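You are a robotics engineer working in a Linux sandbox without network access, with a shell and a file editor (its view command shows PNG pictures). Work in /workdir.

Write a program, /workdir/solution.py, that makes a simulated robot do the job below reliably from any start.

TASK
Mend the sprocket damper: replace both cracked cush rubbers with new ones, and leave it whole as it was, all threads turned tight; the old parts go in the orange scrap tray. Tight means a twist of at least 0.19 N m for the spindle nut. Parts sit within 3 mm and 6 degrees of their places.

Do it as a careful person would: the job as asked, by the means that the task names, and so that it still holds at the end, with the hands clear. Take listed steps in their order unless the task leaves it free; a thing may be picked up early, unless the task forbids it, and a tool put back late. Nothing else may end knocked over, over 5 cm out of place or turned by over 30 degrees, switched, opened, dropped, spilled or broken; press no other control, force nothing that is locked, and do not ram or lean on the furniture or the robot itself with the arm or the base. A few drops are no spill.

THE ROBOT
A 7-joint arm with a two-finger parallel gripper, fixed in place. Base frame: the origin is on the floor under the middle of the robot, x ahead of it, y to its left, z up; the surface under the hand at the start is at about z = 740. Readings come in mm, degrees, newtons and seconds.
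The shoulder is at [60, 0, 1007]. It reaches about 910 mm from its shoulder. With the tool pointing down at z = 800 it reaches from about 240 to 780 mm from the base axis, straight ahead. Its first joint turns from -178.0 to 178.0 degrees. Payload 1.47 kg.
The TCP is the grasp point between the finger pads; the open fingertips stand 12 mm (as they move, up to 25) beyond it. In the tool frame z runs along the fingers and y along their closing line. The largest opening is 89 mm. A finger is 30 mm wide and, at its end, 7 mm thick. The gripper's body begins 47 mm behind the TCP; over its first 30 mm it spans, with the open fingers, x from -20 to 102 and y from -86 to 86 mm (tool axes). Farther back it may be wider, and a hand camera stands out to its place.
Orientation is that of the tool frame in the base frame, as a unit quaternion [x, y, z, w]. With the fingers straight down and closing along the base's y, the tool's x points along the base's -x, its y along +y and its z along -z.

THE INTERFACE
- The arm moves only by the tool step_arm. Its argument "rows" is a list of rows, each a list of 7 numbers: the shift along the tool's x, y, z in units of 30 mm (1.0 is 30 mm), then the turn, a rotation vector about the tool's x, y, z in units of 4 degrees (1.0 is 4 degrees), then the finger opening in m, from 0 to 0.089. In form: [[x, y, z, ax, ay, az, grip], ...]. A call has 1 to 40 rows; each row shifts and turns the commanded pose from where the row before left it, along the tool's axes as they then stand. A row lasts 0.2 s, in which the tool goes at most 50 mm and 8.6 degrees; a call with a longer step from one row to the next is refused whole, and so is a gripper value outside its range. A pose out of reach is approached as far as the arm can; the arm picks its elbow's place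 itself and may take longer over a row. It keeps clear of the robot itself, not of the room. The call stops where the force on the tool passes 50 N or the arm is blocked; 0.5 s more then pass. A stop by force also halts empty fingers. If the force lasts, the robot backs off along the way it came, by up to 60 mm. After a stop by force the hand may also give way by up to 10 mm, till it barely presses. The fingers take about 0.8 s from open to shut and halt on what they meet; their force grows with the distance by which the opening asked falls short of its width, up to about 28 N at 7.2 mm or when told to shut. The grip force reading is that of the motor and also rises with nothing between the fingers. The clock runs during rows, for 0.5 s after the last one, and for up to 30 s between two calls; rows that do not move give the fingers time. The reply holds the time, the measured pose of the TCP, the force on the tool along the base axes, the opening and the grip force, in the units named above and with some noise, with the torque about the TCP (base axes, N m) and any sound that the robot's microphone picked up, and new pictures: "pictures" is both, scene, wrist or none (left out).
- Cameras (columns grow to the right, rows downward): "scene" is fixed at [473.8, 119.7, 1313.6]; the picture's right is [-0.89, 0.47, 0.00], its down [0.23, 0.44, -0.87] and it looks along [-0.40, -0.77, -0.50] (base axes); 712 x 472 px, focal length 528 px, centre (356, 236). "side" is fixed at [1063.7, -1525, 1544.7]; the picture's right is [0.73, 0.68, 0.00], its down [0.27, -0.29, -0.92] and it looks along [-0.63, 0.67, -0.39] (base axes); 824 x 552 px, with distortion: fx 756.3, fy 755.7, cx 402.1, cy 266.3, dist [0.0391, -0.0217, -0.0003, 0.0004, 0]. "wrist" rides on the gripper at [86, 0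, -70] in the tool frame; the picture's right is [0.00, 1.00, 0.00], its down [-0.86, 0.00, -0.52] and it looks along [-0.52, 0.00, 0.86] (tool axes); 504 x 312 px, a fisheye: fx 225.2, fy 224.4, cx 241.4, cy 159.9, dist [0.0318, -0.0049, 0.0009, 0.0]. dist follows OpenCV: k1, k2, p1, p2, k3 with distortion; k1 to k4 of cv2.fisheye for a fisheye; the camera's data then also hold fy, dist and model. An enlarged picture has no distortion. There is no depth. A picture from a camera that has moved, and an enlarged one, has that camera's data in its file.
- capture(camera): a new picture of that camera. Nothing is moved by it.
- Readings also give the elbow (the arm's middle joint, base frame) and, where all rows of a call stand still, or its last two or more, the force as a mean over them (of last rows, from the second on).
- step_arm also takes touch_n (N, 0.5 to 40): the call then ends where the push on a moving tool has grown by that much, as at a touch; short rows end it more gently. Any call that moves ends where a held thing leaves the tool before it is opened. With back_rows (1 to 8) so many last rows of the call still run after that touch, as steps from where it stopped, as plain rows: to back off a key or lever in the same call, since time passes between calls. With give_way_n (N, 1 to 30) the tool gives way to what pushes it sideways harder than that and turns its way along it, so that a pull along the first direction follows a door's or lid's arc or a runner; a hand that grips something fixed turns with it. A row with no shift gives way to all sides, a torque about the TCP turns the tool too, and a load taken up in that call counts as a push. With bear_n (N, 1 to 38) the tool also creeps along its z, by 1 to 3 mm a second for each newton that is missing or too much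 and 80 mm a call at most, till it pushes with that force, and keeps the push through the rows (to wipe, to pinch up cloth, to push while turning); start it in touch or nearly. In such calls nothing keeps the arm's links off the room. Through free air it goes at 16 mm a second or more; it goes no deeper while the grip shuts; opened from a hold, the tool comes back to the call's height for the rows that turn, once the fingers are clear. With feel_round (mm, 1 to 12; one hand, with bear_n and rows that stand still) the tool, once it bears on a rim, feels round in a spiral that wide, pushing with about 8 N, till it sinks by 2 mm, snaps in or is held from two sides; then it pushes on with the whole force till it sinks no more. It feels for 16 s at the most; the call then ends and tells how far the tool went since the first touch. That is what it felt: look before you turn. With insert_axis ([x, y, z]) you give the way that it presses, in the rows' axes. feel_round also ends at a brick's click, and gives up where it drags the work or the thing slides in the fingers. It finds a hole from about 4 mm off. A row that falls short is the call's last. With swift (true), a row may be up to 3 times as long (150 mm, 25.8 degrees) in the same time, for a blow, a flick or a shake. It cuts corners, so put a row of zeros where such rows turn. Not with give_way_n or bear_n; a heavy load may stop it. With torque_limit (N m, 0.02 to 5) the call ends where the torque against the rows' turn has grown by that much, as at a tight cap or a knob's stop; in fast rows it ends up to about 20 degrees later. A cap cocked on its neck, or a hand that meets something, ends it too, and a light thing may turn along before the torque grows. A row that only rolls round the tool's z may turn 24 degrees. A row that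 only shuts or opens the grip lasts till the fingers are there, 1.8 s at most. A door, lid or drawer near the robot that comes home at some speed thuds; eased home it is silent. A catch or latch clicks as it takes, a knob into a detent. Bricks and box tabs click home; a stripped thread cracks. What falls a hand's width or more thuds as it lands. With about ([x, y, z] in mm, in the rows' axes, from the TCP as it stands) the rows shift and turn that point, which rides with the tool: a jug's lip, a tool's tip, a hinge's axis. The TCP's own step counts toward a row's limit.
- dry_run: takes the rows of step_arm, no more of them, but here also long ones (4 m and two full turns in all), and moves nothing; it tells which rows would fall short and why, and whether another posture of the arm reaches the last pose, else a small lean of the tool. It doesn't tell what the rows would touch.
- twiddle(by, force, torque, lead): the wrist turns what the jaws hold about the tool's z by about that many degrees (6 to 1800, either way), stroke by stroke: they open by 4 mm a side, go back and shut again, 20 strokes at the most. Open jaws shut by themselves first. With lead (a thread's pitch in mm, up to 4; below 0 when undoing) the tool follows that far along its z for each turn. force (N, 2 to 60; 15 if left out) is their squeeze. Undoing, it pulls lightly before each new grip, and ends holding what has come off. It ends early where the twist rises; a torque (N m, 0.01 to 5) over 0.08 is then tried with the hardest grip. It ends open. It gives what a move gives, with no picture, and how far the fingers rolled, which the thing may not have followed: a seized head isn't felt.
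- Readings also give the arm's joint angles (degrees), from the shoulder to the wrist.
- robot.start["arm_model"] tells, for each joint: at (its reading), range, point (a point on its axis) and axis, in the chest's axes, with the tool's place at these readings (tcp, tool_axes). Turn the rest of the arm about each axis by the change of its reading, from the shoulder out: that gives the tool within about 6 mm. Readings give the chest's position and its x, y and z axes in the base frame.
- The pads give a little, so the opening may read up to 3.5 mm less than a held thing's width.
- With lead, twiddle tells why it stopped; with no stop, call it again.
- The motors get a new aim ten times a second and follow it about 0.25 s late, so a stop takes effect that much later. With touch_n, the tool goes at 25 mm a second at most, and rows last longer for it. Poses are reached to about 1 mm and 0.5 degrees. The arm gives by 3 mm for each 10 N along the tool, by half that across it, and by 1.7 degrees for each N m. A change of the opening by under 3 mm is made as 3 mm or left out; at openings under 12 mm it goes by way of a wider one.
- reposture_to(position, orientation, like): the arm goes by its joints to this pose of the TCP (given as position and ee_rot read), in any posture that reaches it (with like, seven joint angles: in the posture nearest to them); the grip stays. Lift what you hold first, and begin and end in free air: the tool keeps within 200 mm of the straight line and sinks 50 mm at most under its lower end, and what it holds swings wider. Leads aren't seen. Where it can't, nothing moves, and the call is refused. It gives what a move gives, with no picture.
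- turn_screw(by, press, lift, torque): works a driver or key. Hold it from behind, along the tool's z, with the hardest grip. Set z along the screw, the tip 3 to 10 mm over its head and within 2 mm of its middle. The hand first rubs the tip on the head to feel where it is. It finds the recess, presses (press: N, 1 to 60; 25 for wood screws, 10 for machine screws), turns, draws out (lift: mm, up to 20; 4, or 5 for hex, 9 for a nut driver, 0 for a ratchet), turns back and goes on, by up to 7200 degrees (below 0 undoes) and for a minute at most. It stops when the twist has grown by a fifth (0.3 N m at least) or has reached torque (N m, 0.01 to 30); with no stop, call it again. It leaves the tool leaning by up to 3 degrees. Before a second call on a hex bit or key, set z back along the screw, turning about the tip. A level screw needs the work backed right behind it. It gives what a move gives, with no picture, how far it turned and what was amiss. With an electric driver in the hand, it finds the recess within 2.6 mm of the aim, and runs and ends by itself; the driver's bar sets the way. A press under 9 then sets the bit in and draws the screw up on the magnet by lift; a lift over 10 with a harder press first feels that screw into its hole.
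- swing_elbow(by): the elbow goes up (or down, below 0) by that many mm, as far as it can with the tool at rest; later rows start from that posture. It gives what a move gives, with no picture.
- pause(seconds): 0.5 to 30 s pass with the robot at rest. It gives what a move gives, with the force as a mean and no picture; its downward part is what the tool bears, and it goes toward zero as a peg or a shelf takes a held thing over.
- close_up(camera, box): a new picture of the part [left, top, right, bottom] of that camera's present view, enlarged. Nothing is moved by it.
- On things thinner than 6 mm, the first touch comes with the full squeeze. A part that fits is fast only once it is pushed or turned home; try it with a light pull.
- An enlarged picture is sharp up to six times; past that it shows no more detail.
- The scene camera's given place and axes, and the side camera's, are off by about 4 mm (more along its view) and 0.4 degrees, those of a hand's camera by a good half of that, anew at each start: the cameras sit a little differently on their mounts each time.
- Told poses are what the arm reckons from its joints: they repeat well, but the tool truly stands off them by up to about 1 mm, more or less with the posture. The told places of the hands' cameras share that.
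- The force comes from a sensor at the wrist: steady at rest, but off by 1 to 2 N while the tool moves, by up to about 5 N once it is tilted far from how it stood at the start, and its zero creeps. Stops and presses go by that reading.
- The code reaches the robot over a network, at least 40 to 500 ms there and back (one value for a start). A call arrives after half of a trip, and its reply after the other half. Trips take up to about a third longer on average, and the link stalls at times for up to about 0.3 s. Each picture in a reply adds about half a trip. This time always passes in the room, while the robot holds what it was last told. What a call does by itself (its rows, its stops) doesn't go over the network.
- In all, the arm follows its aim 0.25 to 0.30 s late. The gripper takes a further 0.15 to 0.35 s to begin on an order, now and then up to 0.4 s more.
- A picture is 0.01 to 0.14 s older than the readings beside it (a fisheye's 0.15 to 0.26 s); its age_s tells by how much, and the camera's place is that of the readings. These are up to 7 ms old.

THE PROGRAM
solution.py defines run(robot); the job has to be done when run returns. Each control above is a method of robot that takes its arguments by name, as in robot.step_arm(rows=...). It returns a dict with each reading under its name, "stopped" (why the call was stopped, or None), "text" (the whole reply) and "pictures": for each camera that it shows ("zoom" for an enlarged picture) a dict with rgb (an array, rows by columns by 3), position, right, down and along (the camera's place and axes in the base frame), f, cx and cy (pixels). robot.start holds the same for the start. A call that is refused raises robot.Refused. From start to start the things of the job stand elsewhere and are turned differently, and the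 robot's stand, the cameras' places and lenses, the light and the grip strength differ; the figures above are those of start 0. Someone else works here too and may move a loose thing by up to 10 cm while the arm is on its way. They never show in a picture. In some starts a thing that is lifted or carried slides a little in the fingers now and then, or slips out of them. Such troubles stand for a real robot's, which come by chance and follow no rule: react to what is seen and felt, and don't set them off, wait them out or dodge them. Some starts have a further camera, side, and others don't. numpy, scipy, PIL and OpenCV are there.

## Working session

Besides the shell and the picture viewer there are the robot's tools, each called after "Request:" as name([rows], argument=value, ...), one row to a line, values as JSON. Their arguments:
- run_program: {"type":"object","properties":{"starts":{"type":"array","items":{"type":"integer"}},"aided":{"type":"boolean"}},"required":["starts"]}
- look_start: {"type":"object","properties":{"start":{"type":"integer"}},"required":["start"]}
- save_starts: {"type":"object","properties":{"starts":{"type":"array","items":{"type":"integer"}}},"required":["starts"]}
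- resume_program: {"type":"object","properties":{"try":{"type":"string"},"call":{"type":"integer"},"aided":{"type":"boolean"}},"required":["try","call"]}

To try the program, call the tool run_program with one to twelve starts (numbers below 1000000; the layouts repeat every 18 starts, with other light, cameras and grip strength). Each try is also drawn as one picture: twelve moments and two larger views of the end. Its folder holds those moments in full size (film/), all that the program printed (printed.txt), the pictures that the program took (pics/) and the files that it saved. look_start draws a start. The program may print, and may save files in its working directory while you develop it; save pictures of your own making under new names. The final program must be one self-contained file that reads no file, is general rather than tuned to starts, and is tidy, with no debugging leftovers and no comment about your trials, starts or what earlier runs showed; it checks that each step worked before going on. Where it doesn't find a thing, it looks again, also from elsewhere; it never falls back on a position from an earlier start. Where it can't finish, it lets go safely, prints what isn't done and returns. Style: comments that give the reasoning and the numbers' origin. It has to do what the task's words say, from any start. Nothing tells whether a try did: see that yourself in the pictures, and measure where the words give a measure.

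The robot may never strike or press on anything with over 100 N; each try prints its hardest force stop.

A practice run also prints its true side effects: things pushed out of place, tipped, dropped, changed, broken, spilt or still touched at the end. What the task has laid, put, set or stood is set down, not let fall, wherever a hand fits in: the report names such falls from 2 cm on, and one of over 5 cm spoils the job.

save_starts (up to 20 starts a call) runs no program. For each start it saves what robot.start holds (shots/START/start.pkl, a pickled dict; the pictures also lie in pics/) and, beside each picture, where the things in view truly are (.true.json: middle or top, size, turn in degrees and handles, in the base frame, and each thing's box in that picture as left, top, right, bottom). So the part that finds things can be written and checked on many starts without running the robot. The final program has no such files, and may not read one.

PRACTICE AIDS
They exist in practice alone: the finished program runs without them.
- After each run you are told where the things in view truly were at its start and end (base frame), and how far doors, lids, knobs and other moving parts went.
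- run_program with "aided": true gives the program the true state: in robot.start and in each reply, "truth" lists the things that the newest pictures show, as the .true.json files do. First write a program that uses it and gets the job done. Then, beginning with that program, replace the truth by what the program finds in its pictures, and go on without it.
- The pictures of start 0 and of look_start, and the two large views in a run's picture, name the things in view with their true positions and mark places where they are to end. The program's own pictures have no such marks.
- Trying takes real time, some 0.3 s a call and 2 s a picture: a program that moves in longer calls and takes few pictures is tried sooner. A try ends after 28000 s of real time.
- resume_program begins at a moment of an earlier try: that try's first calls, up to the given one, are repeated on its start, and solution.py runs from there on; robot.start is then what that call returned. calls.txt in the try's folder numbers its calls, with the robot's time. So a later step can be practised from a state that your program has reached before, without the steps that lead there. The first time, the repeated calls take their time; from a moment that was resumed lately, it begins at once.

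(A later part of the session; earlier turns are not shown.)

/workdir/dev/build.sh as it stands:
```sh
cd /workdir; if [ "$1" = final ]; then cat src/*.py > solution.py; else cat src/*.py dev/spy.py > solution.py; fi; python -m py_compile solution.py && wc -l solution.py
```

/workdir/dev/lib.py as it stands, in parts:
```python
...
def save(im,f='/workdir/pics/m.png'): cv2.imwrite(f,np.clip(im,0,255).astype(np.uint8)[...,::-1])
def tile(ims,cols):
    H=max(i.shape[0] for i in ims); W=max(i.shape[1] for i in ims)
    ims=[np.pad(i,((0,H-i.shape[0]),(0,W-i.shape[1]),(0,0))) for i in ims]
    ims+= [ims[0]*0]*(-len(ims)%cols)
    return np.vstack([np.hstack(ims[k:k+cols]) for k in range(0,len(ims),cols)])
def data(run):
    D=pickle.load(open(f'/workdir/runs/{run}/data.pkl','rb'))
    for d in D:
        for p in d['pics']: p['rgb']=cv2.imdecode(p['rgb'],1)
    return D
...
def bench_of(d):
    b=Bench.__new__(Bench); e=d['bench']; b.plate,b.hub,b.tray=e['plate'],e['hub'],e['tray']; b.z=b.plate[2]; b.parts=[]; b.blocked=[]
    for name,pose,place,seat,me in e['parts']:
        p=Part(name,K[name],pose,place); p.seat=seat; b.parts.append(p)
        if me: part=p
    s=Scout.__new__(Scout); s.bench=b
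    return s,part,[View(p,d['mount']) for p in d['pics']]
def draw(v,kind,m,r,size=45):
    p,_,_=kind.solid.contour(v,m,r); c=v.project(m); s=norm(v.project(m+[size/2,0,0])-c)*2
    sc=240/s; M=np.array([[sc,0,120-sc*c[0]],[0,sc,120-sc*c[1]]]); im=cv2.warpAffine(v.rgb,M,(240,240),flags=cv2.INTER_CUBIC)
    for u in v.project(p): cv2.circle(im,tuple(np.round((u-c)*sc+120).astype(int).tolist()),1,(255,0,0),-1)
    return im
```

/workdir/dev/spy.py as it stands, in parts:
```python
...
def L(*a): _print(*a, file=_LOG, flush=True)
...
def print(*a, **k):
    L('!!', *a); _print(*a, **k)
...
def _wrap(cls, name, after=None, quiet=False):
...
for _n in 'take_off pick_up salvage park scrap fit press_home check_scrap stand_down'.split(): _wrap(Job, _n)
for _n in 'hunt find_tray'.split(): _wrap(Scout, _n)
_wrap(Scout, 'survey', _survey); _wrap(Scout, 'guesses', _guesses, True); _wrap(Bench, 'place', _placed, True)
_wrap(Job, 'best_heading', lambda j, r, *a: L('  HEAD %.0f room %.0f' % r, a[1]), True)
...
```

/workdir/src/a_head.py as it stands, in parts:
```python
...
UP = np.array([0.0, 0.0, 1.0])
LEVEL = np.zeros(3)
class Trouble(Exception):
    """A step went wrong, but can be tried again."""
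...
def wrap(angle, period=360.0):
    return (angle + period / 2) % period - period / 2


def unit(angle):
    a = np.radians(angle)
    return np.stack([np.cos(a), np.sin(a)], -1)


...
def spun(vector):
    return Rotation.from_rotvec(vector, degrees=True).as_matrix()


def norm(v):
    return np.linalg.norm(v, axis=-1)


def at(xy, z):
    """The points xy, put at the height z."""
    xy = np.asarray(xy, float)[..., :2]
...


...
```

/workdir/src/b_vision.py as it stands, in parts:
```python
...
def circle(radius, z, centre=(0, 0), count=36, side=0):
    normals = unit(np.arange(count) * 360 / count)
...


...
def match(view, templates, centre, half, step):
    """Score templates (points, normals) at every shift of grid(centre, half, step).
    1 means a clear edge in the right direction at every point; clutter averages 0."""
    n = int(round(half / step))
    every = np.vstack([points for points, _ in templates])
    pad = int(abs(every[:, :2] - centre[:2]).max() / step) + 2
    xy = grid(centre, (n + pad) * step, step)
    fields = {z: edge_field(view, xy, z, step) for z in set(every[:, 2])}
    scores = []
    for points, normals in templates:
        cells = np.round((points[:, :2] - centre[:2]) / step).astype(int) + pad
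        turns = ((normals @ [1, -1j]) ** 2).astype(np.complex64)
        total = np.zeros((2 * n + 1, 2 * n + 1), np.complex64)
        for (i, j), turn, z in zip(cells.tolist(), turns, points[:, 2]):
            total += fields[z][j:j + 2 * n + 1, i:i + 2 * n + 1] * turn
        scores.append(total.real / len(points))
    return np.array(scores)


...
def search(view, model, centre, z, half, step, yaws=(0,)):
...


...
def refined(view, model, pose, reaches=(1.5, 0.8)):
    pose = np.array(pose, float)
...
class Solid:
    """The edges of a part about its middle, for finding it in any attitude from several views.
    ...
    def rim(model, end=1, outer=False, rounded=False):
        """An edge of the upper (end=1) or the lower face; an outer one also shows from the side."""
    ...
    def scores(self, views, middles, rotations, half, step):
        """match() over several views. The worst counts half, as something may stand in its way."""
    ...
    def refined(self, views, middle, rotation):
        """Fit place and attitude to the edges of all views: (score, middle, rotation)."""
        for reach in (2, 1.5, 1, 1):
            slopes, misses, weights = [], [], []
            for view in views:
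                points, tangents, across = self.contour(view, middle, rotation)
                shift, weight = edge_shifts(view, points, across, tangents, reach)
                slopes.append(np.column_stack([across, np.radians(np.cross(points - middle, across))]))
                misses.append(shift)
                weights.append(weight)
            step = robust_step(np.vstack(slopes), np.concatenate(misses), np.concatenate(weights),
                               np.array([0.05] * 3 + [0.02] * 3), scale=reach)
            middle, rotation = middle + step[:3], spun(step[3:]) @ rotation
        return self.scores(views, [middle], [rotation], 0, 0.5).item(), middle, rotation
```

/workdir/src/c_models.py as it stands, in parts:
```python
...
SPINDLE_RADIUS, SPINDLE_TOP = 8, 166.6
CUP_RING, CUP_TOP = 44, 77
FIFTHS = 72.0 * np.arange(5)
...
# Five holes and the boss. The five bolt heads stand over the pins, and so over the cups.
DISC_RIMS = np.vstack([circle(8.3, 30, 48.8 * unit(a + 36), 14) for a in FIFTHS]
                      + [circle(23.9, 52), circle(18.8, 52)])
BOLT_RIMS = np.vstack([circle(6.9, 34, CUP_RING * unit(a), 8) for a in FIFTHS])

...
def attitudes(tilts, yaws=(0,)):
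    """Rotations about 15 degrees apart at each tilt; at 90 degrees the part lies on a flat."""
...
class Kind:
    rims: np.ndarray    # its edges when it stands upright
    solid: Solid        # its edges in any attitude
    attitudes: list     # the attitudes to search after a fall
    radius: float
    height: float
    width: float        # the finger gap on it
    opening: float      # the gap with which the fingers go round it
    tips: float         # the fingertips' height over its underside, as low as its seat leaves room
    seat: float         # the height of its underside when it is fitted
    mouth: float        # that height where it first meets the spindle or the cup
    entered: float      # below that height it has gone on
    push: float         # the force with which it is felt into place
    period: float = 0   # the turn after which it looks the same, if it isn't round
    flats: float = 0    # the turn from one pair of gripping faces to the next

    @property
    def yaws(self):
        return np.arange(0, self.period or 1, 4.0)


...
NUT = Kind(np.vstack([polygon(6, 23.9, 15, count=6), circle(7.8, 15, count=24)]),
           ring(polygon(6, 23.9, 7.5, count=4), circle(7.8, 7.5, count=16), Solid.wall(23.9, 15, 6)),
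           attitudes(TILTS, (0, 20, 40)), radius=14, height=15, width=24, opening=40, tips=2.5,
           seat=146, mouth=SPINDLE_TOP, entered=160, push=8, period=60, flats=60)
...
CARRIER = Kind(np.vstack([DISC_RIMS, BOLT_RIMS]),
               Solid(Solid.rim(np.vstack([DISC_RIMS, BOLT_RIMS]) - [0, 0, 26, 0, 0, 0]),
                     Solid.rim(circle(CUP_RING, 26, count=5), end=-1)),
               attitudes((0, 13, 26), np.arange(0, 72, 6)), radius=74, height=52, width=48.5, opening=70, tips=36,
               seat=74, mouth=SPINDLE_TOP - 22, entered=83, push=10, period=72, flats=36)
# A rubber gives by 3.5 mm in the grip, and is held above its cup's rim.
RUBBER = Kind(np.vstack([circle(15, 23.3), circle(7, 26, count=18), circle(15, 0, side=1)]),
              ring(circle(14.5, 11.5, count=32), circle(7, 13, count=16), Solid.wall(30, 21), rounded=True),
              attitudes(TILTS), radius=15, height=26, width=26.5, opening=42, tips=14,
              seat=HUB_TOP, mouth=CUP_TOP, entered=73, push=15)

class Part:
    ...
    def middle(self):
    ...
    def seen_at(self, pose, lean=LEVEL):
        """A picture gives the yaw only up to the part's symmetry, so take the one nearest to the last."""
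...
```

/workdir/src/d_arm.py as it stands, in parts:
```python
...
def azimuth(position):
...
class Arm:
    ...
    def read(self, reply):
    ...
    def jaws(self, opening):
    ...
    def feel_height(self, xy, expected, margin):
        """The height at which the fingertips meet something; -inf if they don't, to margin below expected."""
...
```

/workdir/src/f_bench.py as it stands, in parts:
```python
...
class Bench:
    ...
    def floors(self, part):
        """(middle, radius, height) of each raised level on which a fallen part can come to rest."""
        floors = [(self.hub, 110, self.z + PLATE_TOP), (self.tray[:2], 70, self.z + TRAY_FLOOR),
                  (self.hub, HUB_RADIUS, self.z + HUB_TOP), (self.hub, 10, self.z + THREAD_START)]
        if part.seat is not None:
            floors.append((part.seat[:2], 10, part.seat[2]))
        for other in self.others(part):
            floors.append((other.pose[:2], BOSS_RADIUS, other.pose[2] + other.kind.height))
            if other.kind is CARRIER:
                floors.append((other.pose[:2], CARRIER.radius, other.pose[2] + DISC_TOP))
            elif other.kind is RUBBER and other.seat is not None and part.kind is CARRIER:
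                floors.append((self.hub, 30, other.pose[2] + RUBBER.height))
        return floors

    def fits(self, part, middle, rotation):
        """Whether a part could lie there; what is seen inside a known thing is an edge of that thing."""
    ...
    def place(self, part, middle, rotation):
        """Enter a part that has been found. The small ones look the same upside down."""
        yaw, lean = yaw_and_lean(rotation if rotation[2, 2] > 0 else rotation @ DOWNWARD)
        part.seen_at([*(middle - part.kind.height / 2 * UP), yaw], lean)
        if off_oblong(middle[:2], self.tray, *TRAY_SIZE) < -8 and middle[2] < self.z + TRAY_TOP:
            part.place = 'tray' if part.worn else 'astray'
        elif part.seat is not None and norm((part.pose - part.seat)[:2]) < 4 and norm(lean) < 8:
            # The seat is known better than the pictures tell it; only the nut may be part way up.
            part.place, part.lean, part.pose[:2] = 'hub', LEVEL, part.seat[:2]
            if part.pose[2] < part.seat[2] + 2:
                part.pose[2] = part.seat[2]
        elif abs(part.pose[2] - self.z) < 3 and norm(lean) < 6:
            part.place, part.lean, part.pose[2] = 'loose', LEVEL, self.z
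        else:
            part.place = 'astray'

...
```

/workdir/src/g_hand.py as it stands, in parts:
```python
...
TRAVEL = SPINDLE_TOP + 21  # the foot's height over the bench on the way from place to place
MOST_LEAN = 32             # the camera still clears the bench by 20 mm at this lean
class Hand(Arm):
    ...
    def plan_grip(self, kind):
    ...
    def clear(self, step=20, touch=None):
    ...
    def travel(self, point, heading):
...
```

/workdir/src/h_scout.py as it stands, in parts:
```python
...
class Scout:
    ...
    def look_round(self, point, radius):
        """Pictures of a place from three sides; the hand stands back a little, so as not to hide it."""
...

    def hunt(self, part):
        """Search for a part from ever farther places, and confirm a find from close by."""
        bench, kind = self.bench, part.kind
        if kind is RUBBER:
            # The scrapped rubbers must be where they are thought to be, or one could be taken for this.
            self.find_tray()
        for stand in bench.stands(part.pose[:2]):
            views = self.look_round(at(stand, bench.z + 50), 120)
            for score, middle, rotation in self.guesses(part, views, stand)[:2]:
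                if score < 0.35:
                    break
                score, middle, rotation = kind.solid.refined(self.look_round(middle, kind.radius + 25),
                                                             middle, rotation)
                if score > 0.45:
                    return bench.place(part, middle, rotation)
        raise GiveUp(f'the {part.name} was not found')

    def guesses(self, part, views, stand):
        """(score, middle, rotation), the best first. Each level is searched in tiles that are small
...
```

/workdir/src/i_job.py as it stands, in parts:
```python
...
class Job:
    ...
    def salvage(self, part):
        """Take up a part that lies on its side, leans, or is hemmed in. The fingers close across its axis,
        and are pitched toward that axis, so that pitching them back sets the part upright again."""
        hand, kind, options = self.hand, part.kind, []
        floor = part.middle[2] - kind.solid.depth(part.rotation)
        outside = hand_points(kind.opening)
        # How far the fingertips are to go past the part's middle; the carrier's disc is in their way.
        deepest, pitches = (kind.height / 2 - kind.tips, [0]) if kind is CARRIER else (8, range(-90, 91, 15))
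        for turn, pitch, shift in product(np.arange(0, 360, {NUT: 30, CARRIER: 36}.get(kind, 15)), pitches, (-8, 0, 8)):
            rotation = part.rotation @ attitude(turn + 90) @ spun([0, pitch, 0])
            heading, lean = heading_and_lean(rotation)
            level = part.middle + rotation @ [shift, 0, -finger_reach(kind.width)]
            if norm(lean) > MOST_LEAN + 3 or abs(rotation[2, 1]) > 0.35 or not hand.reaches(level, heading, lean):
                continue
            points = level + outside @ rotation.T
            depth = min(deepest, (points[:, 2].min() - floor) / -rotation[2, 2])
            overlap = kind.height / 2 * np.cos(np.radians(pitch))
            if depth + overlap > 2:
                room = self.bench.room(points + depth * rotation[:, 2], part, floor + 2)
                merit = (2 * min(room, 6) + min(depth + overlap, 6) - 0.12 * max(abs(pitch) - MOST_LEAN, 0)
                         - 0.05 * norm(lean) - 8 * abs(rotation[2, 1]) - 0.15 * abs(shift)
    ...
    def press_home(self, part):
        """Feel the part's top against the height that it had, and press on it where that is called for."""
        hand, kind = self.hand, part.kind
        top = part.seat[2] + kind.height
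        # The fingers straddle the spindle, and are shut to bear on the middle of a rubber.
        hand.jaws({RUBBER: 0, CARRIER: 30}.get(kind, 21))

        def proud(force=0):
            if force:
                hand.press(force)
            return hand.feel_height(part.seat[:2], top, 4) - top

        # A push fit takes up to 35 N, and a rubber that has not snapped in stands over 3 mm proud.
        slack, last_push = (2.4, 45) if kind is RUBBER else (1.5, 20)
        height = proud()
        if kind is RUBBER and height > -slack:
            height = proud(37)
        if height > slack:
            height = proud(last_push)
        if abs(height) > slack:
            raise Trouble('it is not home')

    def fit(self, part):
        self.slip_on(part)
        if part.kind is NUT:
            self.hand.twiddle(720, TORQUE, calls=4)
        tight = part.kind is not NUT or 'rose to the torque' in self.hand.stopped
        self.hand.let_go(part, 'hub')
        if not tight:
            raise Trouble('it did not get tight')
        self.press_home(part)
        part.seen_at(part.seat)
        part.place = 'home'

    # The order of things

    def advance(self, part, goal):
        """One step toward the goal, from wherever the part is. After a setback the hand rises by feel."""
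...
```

View /workdir/pics/m.png

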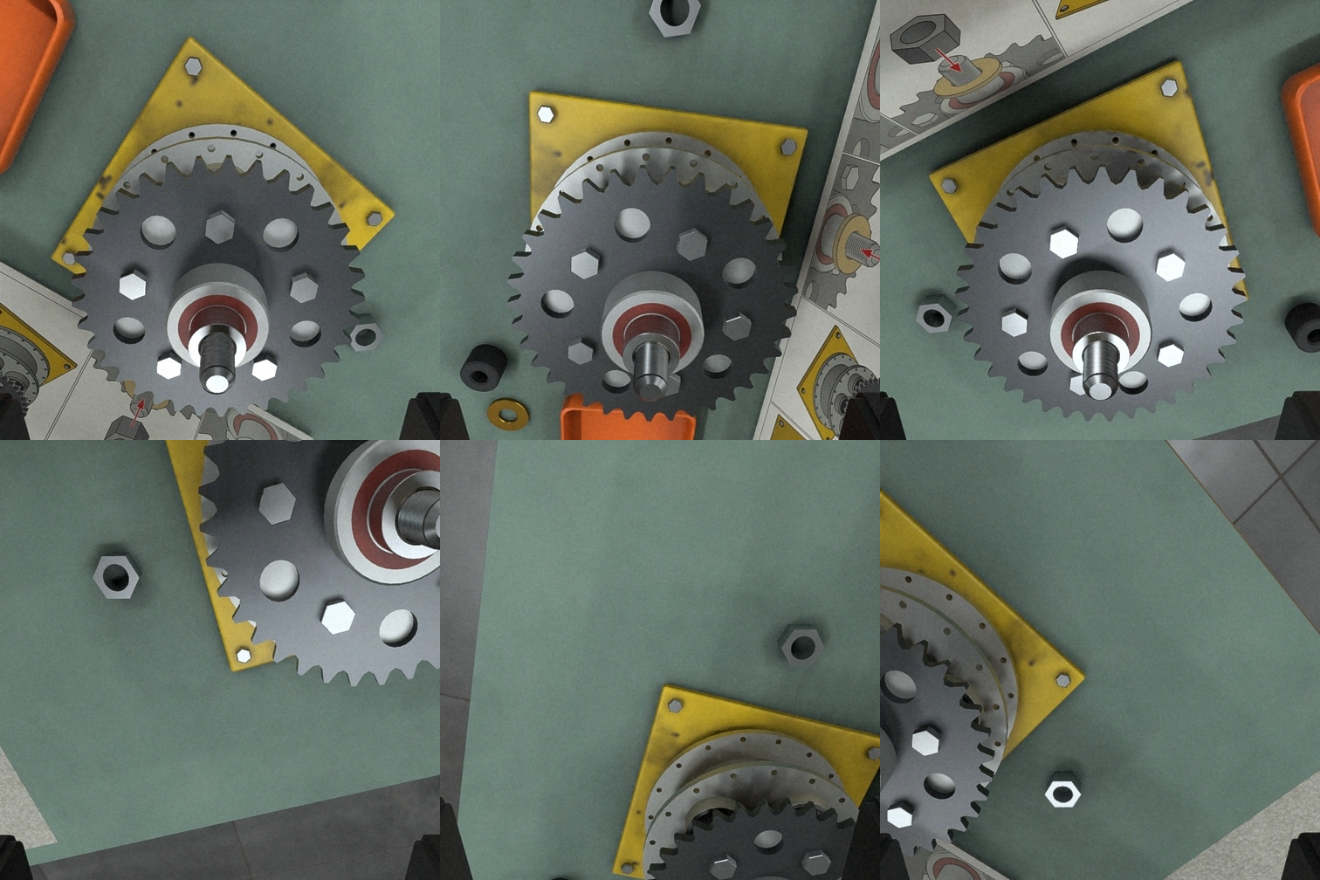

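```bash
cd /workdir; python - <<'EOF'
exec(open('/workdir/dev/lib.py').read())
ims=[]
for run in ('025_start2','026_start8','027_start12','027_start3'):
  for d in data(run):
    if d['tag']!='far' or norm(d['stand']-d['bench']['hub'])>60: continue
    s,part,V=bench_of(d); k=part.kind
    if part.seat is None: continue
    m=part.seat[:3]+k.height/2*UP; r=spun(part.seat[3]*UP)
    sc0=k.solid.scores(V,[m],[r],0,0.5).item(); sc,m2,r2=k.solid.refined(V,m,r)
    rims=[search(v,k.rims,part.seat[:2],part.seat[2],2,0.5,k.yaws)[1] for v in V]
    t=d['truth']
    print(run,part.name,'solid %.2f -> %.2f'%(sc0,sc),m2-m,'fits',s.bench.fits(part,m,r),'rims',np.array(rims),t and np.array(t['centre'])-m)
    if part.name in('spacer','washer') and sc>0.3: ims+=[draw(v,k,m2,r2,60) for v in V]
save(tile(ims,6))
EOF
```

```text
025_start2 nut solid 0.06 -> 0.11 [ 1.37 -0.7   1.51] fits True rims [0.37 0.05 0.13] [  2.48  43.16 -42.  ]
025_start2 washer solid 0.10 -> 0.08 [-0.38 -1.07 -0.  ] fits True rims [0.31 0.29 0.13] [-38.52  21.16 -37.5 ]
025_start2 spacer solid 0.11 -> 0.18 [-0.24 -0.49 -2.09] fits True rims [ 0.26 -0.   -0.01] [  2.48  36.16 -17.5 ]
026_start8 washer solid 0.07 -> 0.11 [-0.48 -0.37 -0.17] fits True rims [0.12 0.17 0.2 ] None
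026_start8 carrier solid 0.33 -> 0.35 [ 0.23  0.11 -0.95] fits True rims [0.67 0.66 0.65] None
026_start8 washer solid 0.10 -> 0.17 [ 0.13  0.93 -0.33] fits True rims [0.12 0.19 0.14] None
026_start8 nut solid 0.09 -> 0.11 [1.27 1.46 2.18] fits True rims [0.18 0.3  0.01] [-38.02 -20.47 -40.6 ]
027_start12 nut solid 0.08 -> 0.11 [-0.48 -0.68 -0.11] fits True rims [0.01 0.28 0.18] [-38.54  -3.46 -42.2 ]
027_start12 washer solid 0.42 -> 0.47 [ 0.11 -0.15 -0.75] fits True rims [0.61 0.64 0.67] [ 0.46  0.54 -0.7 ]
027_start12 washer solid 0.04 -> 0.08 [-0.04  0.22 -0.17] fits True rims [0.19 0.13 0.2 ] [ 17.46 -42.46 -37.7 ]
027_start12 spacer solid 0.07 -> 0.17 [ 0.26 -0.25 -1.85] fits True rims [0.07 0.12 0.08] [-20.54  57.54 -21.7 ]
027_start12 carrier solid 0.31 -> 0.35 [ 0.3   0.15 -0.77] fits True rims [0.7  0.63 0.68] [ 0.46  1.54 -0.7 ]
027_start12 carrier solid 0.33 -> 0.36 [ 0.03  0.02 -0.75] fits True rims [0.67 0.62 0.65] [ 0.46  0.54 -0.7 ]
027_start3 nut solid 0.11 -> 0.15 [-0.91 -0.25  0.9 ] fits True rims [0.12 0.22 0.21] [ 11.99  51.68 -41.7 ]
027_start3 washer solid 0.40 -> 0.42 [ 0.16 -0.03 -1.04] fits True rims [0.59 0.63 0.65] None
027_start3 washer solid 0.06 -> 0.17 [ 0.3   0.2  -1.66] fits True rims [0.23 0.12 0.21] None
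027_start3 spacer solid 0.26 -> 0.37 [ 0.02  0.27 -1.36] fits True rims [0.56 0.44 0.49] None
```

View /workdir/pics/m.png

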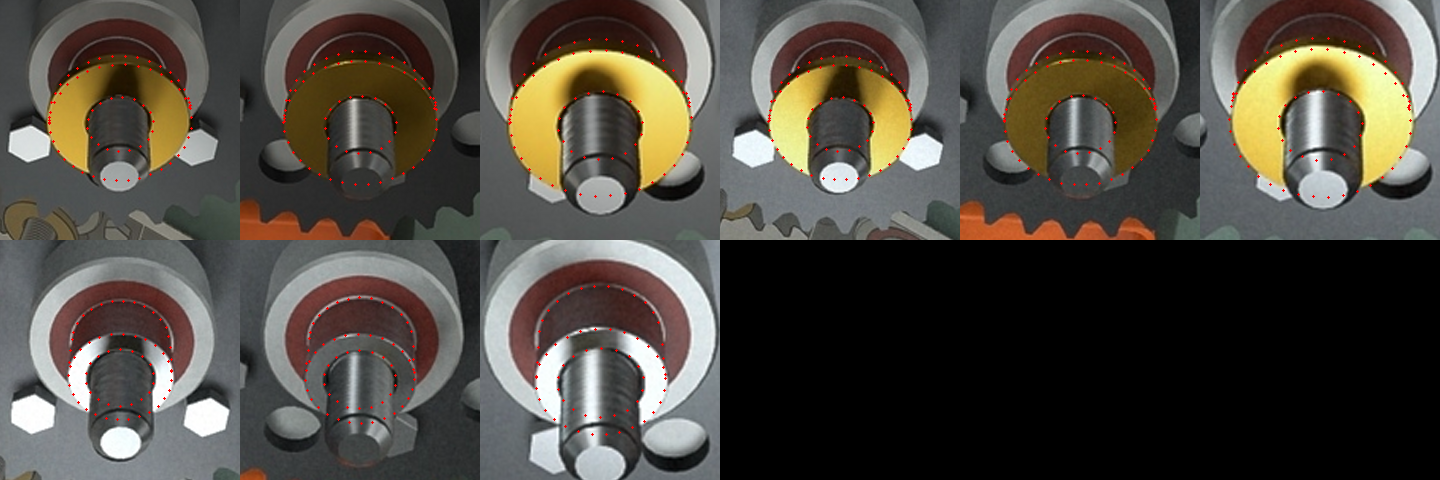

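```bash
cd /workdir; python - <<'EOF'
def sub(p, *pairs):
    p='/workdir/'+p; s=open(p).read()
    for a,b in zip(pairs[::2],pairs[1::2]):
        assert s.count(a)==1,(p,a,s.count(a)); s=s.replace(a,b)
    open(p,'w').write(s)
sub('src/c_models.py',
"""    period: float = 0   # the turn""","""    feeler: float = 21  # the gap with which the fingers touch its top, astride the spindle
    period: float = 0   # the turn""",
"attitudes((0, 13, 26), np.arange(0, 72, 6)), radius=74, height=52, width=48.5, opening=70, tips=36,\n               seat=74, mouth=SPINDLE_TOP - 22, entered=83, push=10, period=72, flats=36)",
"attitudes(range(0, 60, 14), range(0, 72, 8)), radius=74, height=52, width=48.5, opening=70, tips=36,\n               seat=74, mouth=SPINDLE_TOP - 22, entered=83, push=10, feeler=30, period=72, flats=36)",
"entered=73, push=15)","entered=73, push=15, feeler=0)")
sub('src/f_bench.py',
"""        if part.seat is not None:
            floors.append((part.seat[:2], 10, part.seat[2]))
""","",
"""        elif part.seat is not None and norm((part.pose - part.seat)[:2]) < 4 and norm(lean) < 8:
            # The seat is known better than the pictures tell it; only the nut may be part way up.
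            part.place, part.lean, part.pose[:2] = 'hub', LEVEL, part.seat[:2]
            if part.pose[2] < part.seat[2] + 2:
                part.pose[2] = part.seat[2]
""","")
sub('src/h_scout.py',
'''    def hunt(self, part):
        """Search for a part from ever farther places, and confirm a find from close by."""
        bench, kind = self.bench, part.kind
''','''    def find_on_seat(self, part):
        """Whether the part is upright on its seat, or up to 20 mm over it; if so, its pose is taken over.
        The spindle or the cup hides much of it, so it is felt for, and then a weak match is enough."""
        hand, kind, seat = self.hand, part.kind, part.seat
        hand.opening = kind.feeler
        hand.plan_grip(kind)
        hand.travel(at(seat, self.bench.z + TRAVEL), azimuth(seat))
        foot = hand.feel_height(seat[:2], seat[2] + kind.height + 9, 11) - kind.height
        hand.clear()
        if foot > -np.inf:
            for view in self.look_round(at(seat, foot + kind.height), kind.radius + 25):
                pose, score = search(view, kind.rims, seat[:2], foot, 2, 0.5, kind.yaws)
                if score > 0.4:
                    part.seen_at([*seat[:2], foot, refined(view, kind.rims, pose)[3]])
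                    part.place = 'hub'
                    return True
        return False

    def hunt(self, part):
        """Search for a part from ever farther places, and confirm a find from close by."""
        bench, kind = self.bench, part.kind
        if part.seat is not None and norm((part.pose - part.seat)[:2]) < 40 and self.find_on_seat(part):
            return
''')
sub('src/i_job.py',
"""        # The fingers straddle the spindle, and are shut to bear on the middle of a rubber.
        hand.jaws({RUBBER: 0, CARRIER: 30}.get(kind, 21))
""","""        hand.jaws(kind.feeler)
""",
"""        self.press_home(part)
        part.seen_at(part.seat)
""","""        self.press_home(part)
        # The carrier would sit just as low with its pins between the rubbers, so its yaw is checked.
        if part.kind is CARRIER and not (self.scout.find_on_seat(part)
                                         and abs(wrap(part.pose[3] - part.seat[3], 72)) < 8):
            raise Trouble('its pins are not in the rubbers')
        part.seen_at(part.seat)
""",
"""        # How far the fingertips are to go past the part's middle; the carrier's disc is in their way.
        deepest, pitches = (kind.height / 2 - kind.tips, [0]) if kind is CARRIER else (8, range(-90, 91, 15))
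        for turn, pitch, shift in product(np.arange(0, 360, {NUT: 30, CARRIER: 36}.get(kind, 15)), pitches, (-8, 0, 8)):
""","""        # deepest is how far the fingertips are to go past the part's middle.
        deepest, most_lean, pitches = 8, MOST_LEAN + 3, range(-90, 91, 15)
        if kind is CARRIER:
            # Its disc is in the fingers' way, so the hand has to lean nearly as it does.
            deepest, most_lean, pitches = kind.height / 2 - kind.tips, 45, (-12, 0, 12)
        for turn, pitch, shift in product(range(0, 360, {NUT: 30, CARRIER: 36}.get(kind, 15)), pitches, (-8, 0, 8)):
""",
"norm(lean) > MOST_LEAN + 3 or","norm(lean) > most_lean or")
EOF
python - <<'EOF'
exec(open('/workdir/dev/lib.py').read())
print(len(CARRIER.attitudes))
ims=[]
D=[d for d in data('027_start12') if d['name']=='carrier' and d['tag']=='far']
for d in D[2:5]:
    s,part,V=bench_of(d); t0=time.time(); G=s.guesses(part,V,d['stand'])
    print('%.0fs'%(time.time()-t0),' | '.join('%.2f %s t%.0f'%(sc,m,np.degrees(np.arccos(r[2,2]))) for sc,m,r in G[:4]))
    ims+=[draw(v,CARRIER,*G[0][1:],170) for v in V]
save(tile([cv2.resize(i,(400,400)) for i in ims],3))
EOF
```

```text
504/workdir/src/b_vision.py:118: RuntimeWarning: invalid value encountered in divide
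  scores.append(total.real / len(points))
Traceback (most recent call last):
  File "<stdin>", line 6, in <module>
  File "/workdir/src/h_scout.py", line 205, in guesses
    return best(kind.solid.refined(views, *guess[1:]) for guess in best(found)[:8])
  File "/workdir/src/h_scout.py", line 203, in best
    return sorted((guess for guess in guesses if bench.fits(part, *guess[1:])), key=lambda guess: -guess[0])
  File "/workdir/src/h_scout.py", line 203, in <genexpr>
    return sorted((guess for guess in guesses if bench.fits(part, *guess[1:])), key=lambda guess: -guess[0])
                                      ^^^^^^^
  File "/workdir/src/h_scout.py", line 205, in <genexpr>
    return best(kind.solid.refined(views, *guess[1:]) for guess in best(found)[:8])
                ~~~~~~~~~~~~~~~~~~^^^^^^^^^^^^^^^^^^^
  File "/workdir/src/b_vision.py", line 253, in refined
    shift, weight = edge_shifts(view, points, across, tangents, reach)
                    ~~~~~~~~~~~^^^^^^^^^^^^^^^^^^^^^^^^^^^^^^^^^^^^^^^
  File "/workdir/src/b_vision.py", line 142, in edge_shifts
    rgb, seen = view.sample(points[:, None, None] + across[:, None, None] * offsets[:, None, None]
                ~~~~~~~~~~~^^^^^^^^^^^^^^^^^^^^^^^^^^^^^^^^^^^^^^^^^^^^^^^^^^^^^^^^^^^^^^^^^^^^^^^
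  File "/workdir/src/b_vision.py", line 43, in sample
    flat = uv.reshape(uv.shape[0], -1, 2)
ValueError: cannot reshape array of size 0 into shape (0,newaxis,2)
```

View /workdir/pics/m.png

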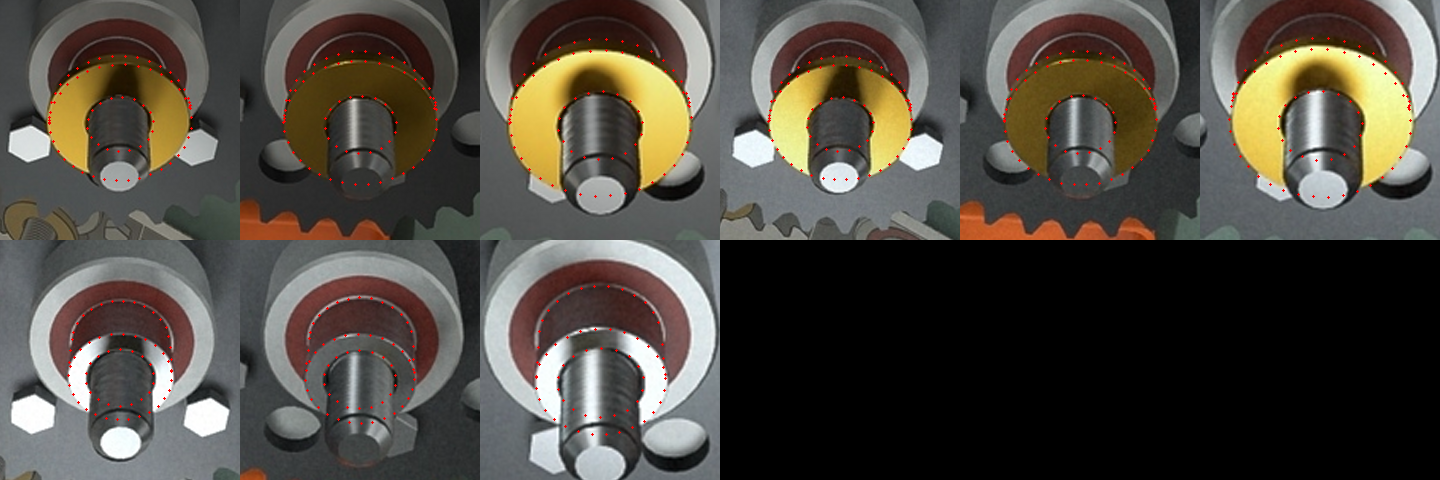

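```bash
cd /workdir; cat > dev/sub.py <<'EOF'
def sub(p, *pairs):
    p='/workdir/'+p; s=open(p).read()
    for a,b in zip(pairs[::2],pairs[1::2]):
        assert s.count(a)==1,(p,a,s.count(a)); s=s.replace(a,b)
    open(p,'w').write(s)
EOF
python - <<'EOF'
exec(open('/workdir/dev/sub.py').read())
sub('src/c_models.py',
"""               Solid(Solid.rim(np.vstack([DISC_RIMS, BOLT_RIMS]) - [0, 0, 26, 0, 0, 0]),
                     Solid.rim(circle(CUP_RING, 26, count=5), end=-1)),
""","""               Solid(Solid.rim(np.vstack([HOLE_RIMS, BOLT_RIMS, circle(18.8, 52)]) - [0, 0, 26, 0, 0, 0]),
                     Solid.rim(circle(23.9, 26), outer=True),
                     Solid.rim(np.vstack([circle(CUP_RING, 26, count=5), circle(72, 0, count=10)]), end=-1)),
""",
"""DISC_RIMS = np.vstack([circle(8.3, 30, 48.8 * unit(a + 36), 14) for a in FIFTHS]
                      + [circle(23.9, 52), circle(18.8, 52)])
""","""HOLE_RIMS = np.vstack([circle(8.3, 30, 48.8 * unit(a + 36), 14) for a in FIFTHS])
DISC_RIMS = np.vstack([HOLE_RIMS, circle(23.9, 52), circle(18.8, 52)])
""")
sub('src/b_vision.py',
"        scores.append(total.real / len(points))","        scores.append(total.real / max(len(points), 24))",
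"1 means a clear edge in the right direction at every point; clutter averages 0.\"\"\"","1 means a clear edge in the right direction at every point; clutter averages 0.\n    A handful of points could match by chance, so it cannot score in full.\"\"\"")
EOF
python - <<'EOF'
exec(open('/workdir/dev/lib.py').read())
ims=[]
D=[d for d in data('027_start12') if d['name']=='carrier' and d['tag']=='far']
for d in D[2:5]:
    s,part,V=bench_of(d); t0=time.time(); G=s.guesses(part,V,d['stand'])
    print('%.0fs'%(time.time()-t0),' | '.join('%.2f %s t%.0f'%(sc,m,np.degrees(np.arccos(r[2,2]))) for sc,m,r in G[:4]))
    ims+=[draw(v,CARRIER,*G[0][1:],170) for v in V]
save(tile([cv2.resize(i,(400,400)) for i in ims],3))
EOF
```

```text
56s 0.45 [ 585.39 -365.63  791.41] t46 | 0.36 [ 587.35 -366.4   795.05] t43 | 0.27 [ 585.13 -364.75  795.05] t42 | 0.24 [ 510.29 -461.75  798.4 ] t55
33s 0.34 [ 589.42 -366.1   796.57] t46 | 0.18 [ 614.1  -370.19  789.88] t13 | 0.17 [ 599.63 -366.11  776.84] t13 | 0.12 [ 600.56 -377.16  782.61] t29
37s 0.26 [ 555.58 -243.75  801.21] t56 | 0.25 [ 583.76 -255.4   809.27] t59 | 0.24 [ 568.74 -249.18  806.71] t56 | 0.24 [ 577.05 -262.6   798.38] t55
```

View /workdir/pics/m.png

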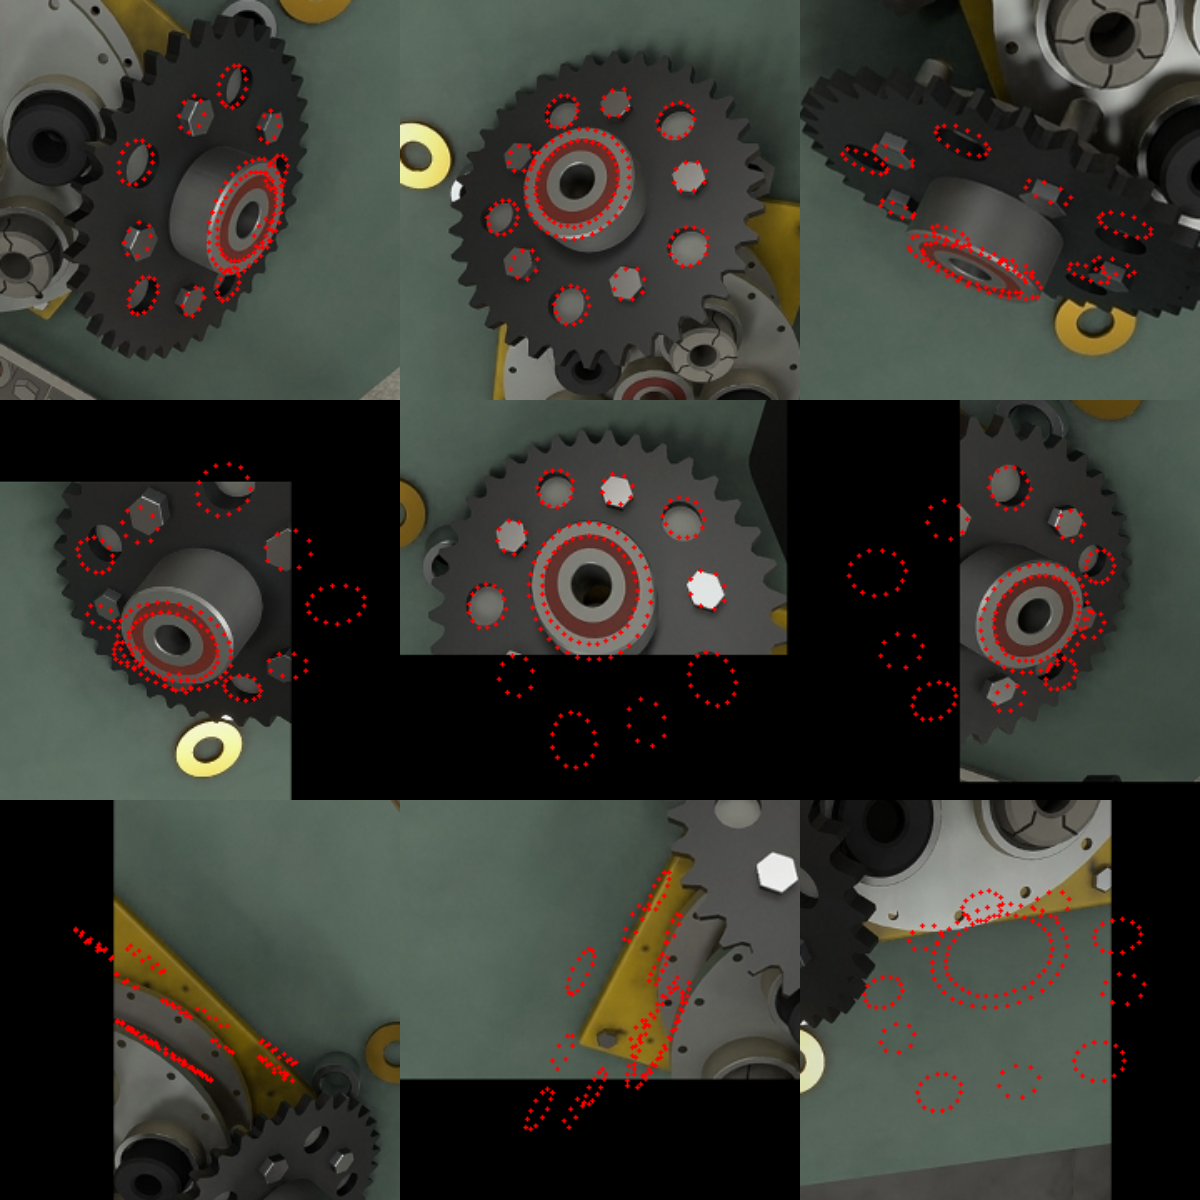

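```bash
cd /workdir; python - <<'EOF'
exec(open('/workdir/dev/sub.py').read())
sub('src/b_vision.py',
'''        """Fit place and attitude to the edges of all views: (score, middle, rotation)."""
        for reach in (2, 1.5, 1, 1):
''','''        """Fit place and attitude to the edges of all views: (score, middle, rotation).
        The larger the part, the farther a rough attitude puts its edges off."""
        for reach in np.geomspace(max(norm(self.points).max() / 18, 2), 1, 6):
''')
EOF
python - <<'EOF'
exec(open('/workdir/dev/lib.py').read())
D=[d for d in data('027_start12') if d['name']=='carrier' and d['tag']=='far']
for d in D[1:4]:
    s,part,V=bench_of(d); t0=time.time(); G=s.guesses(part,V,d['stand'])
    print('%.0fs'%(time.time()-t0),' | '.join('%.2f %s t%.0f'%(sc,m,np.degrees(np.arccos(r[2,2]))) for sc,m,r in G[:4]))
for d in data('025_start2'):
    if d['tag']!='far': continue
    s,part,V=bench_of(d); t0=time.time(); G=s.guesses(part,V,d['stand'])
    print(d['name'],'%.0fs'%(time.time()-t0),' | '.join('%.2f %s t%.0f'%(sc,m,np.degrees(np.arccos(r[2,2]))) for sc,m,r in G[:3]))
EOF
python - <<'EOF'
exec(open('/workdir/dev/sub.py').read())
sub('dev/spy.py',"for _n in 'hunt find_tray'.split(): _wrap(Scout, _n)","for _n in 'hunt find_tray'.split(): _wrap(Scout, _n)\n_wrap(Scout, 'find_on_seat', lambda s, r, p: L('  FOUND ON SEAT', p.name, r, p.pose, 'seat', p.seat, 'score %.2f' % _LAST[0][1]))")
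EOF
cat src/*.py dev/spy.py dev/drop.py > solution.py; python -m py_compile solution.py
```

```text
61s 0.70 [ 491.79 -329.71  840.57] t0 | 0.69 [ 491.77 -329.69  840.54] t0 | 0.68 [ 491.58 -329.58  840.32] t1 | 0.34 [ 492.65 -331.37  835.5 ] t6
55s 0.68 [ 586.26 -364.88  792.58] t47 | 0.68 [ 586.28 -364.88  792.58] t47 | 0.31 [ 584.9  -363.49  795.01] t42 | 0.21 [ 510.59 -462.62  798.06] t55
34s 0.63 [ 587.11 -364.84  792.38] t47 | 0.19 [ 614.16 -370.11  789.9 ] t13 | 0.18 [ 599.08 -364.89  775.81] t14 | 0.17 [ 600.82 -374.85  778.08] t26
nut 7s 0.82 [465.92 339.92 851.8 ] t0 | 0.82 [465.92 339.92 851.8 ] t0 | 0.35 [563.18 298.62 754.  ] t71
washer 3s 0.69 [425.44 318.01 846.55] t0 | 0.32 [464.38 288.89 880.01] t40 | 0.30 [479.48 309.86 858.45] t49
spacer 4s 0.53 [465.87 331.04 857.88] t88 | 0.53 [465.87 331.04 857.88] t88 | 0.28 [361.81 288.13 752.52] t17
washer 4s 0.79 [375.74 208.91 740.51] t2 | 0.44 [378.17 203.94 753.98] t1 | 0.30 [346.95 219.96 755.34] t11
```

Request:
run_program(starts=[12,3], aided=true)

```text
start 12: the program ran to its end; ended at 988 s after 351 calls; force stops 0; side effects: none; picture: runs/028_start12/film.png
truly, at the start (base frame, mm): black cush rubber middle [388.0, -40.0, 753.0], turned 107.0 degrees; black cush rubber middle [535.0, -322.0, 819.0], turned 135.0 degrees; black cush rubber middle [423.0, -80.0, 753.0], turned -134.0 degrees; black cush rubber middle [452.0, -309.0, 819.0], turned 135.0 degrees; sprocket carrier middle [492.0, -329.0, 840.0], turned 135.0 degrees; wheel spacer middle [492.0, -329.0, 874.0], turned 135.0 degrees; spindle washer middle [492.0, -329.0, 884.0], turned 135.0 degrees; spindle nut middle [492.0, -329.0, 893.0], turned 135.0 degrees; cracked cush rubber middle [511.0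, -368.0, 819.0], turned 135.0 degrees; cracked cush rubber middle [498.0, -285.0, 819.0], turned 135.0 degrees; w scrap top [356.0, -173.0, 744.0], turned 140.0 degrees; orange scrap tray middle [356.0, -173.0, 755.0], turned 140.0 degrees
truly, at the end (base frame, mm): black cush rubber middle [388.0, -40.0, 753.0], turned 107.0 degrees; black cush rubber middle [535.0, -322.0, 819.0], turned 135.0 degrees; black cush rubber middle [423.0, -80.0, 753.0], turned -134.0 degrees; black cush rubber middle [452.0, -309.0, 819.0], turned 135.0 degrees; sprocket carrier middle [492.0, -329.0, 840.0], turned 135.0 degrees; wheel spacer middle [492.0, -329.0, 874.0], turned 135.0 degrees; spindle washer middle [392.0, -375.0, 742.0], turned -80.0 degrees; spindle nut middle [584.0, -428.0, 747.0], turned -35.0 degrees; cracked cush rubber middle [511.0, -368.0, 819.0], turned 135.0 degrees; cracked cush rubber middle [498.0, -285.0, 819.0], turned 135.0 degrees; w scrap top [356.0, -173.0, 744.0], turned 140.0 degrees; sprocket damper leaflet middle [357.0, -500.0, 873.0], turned 136.0 degrees; orange scrap tray middle [356.0, -173.0, 755.0], turned 140.0 degrees; engine leaflet middle [307.0, -754.0, 873.0], turned -45.0 degrees
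nut: DROP
washer: PRETEND
washer: DROP
washer: stopped in row 34: the arm was blocked (forearm on something outside); the commanded pose is now the measured one
washer: stopped in row 33: the arm was blocked (forearm on something outside); the commanded pose is now the measured one
washer: stopped in row 32: the arm was blocked (forearm on something outside); the commanded pose is now the measured one
washer: stopped in row 30: the arm was blocked (forearm on something outside); the commanded pose is now the measured one
washer: stopped in row 32: the arm was blocked (forearm on something outside); the commanded pose is now the measured one
washer: stopped in row 29: the arm was blocked (forearm on something outside); the commanded pose is now the measured one
washer: the fingers did not come down beside it
washer: stopped in row 34: the arm was blocked (forearm on something outside); the commanded pose is now the measured one
washer: stopped in row 35: the arm was blocked (forearm on something outside); the commanded pose is now the measured one
washer: stopped in row 33: the arm was blocked (forearm on something outside); the commanded pose is now the measured one
washer: stopped in row 34: the arm was blocked (forearm on something outside); the commanded pose is now the measured one
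Not done: the washer could not be brought to its place. the new rubber is not fitted; the new rubber is not fitted; the carrier is not fitted; the spacer is not fitted; the washer is not fitted; the nut is not fitted

start 3: the program ran to its end; ended at 848 s after 276 calls; force stops 0; side effects: none; picture: runs/028_start3/film.png
truly, at the start (base frame, mm): black cush rubber middle [408.0, -61.0, 753.0], turned -42.0 degrees; black cush rubber middle [535.0, -322.0, 819.0], turned 135.0 degrees; black cush rubber middle [492.0, -157.0, 753.0], turned -136.0 degrees; black cush rubber middle [452.0, -309.0, 819.0], turned 135.0 degrees; sprocket carrier middle [492.0, -329.0, 840.0], turned 135.0 degrees; wheel spacer middle [492.0, -329.0, 874.0], turned 135.0 degrees; spindle washer middle [492.0, -329.0, 884.0], turned 135.0 degrees; spindle nut middle [492.0, -329.0, 893.0], turned 135.0 degrees; cracked cush rubber middle [511.0, -368.0, 819.0], turned 135.0 degrees; cracked cush rubber middle [498.0, -285.0, 819.0], turned 135.0 degrees; w scrap top [350.0, -186.0, 744.0], turned 138.0 degrees; orange scrap tray middle [350.0, -186.0, 755.0], turned 138.0 degrees
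truly, at the end (base frame, mm): black cush rubber middle [460.0, -360.0, 819.0], turned 135.0 degrees; black cush rubber middle [408.0, -61.0, 753.0], turned -42.0 degrees; black cush rubber middle [535.0, -322.0, 819.0], turned 135.0 degrees; black cush rubber middle [492.0, -157.0, 753.0], turned -136.0 degrees; black cush rubber middle [452.0, -309.0, 819.0], turned 135.0 degrees; sprocket carrier middle [650.0, -270.0, 766.0], turned 167.0 degrees; wheel spacer middle [536.0, -197.0, 748.0], turned -20.0 degrees; spindle washer middle [440.0, -121.0, 742.0], turned 158.0 degrees; spindle nut middle [592.0, -422.0, 747.0], turned 95.0 degrees; cracked cush rubber middle [511.0, -368.0, 819.0], turned 135.0 degrees; cracked cush rubber middle [498.0, -285.0, 819.0], turned 135.0 degrees; w scrap top [350.0, -186.0, 744.0], turned 138.0 degrees; orange scrap tray middle [350.0, -186.0, 755.0], turned 138.0 degrees; sprocket damper leaflet middle [329.0, -455.0, 873.0], turned 137.0 degrees
nut: DROP
washer: PRETEND
washer: DROP
spacer: DROP
carrier: DROP
carrier: DROP
carrier: it did not come to rest on a flat place
Not done: there is no free place for the carrier. the new rubber is not fitted; the new rubber is not fitted; the carrier is not fitted; the spacer is not fitted; the washer is not fitted; the nut is not fitted
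```

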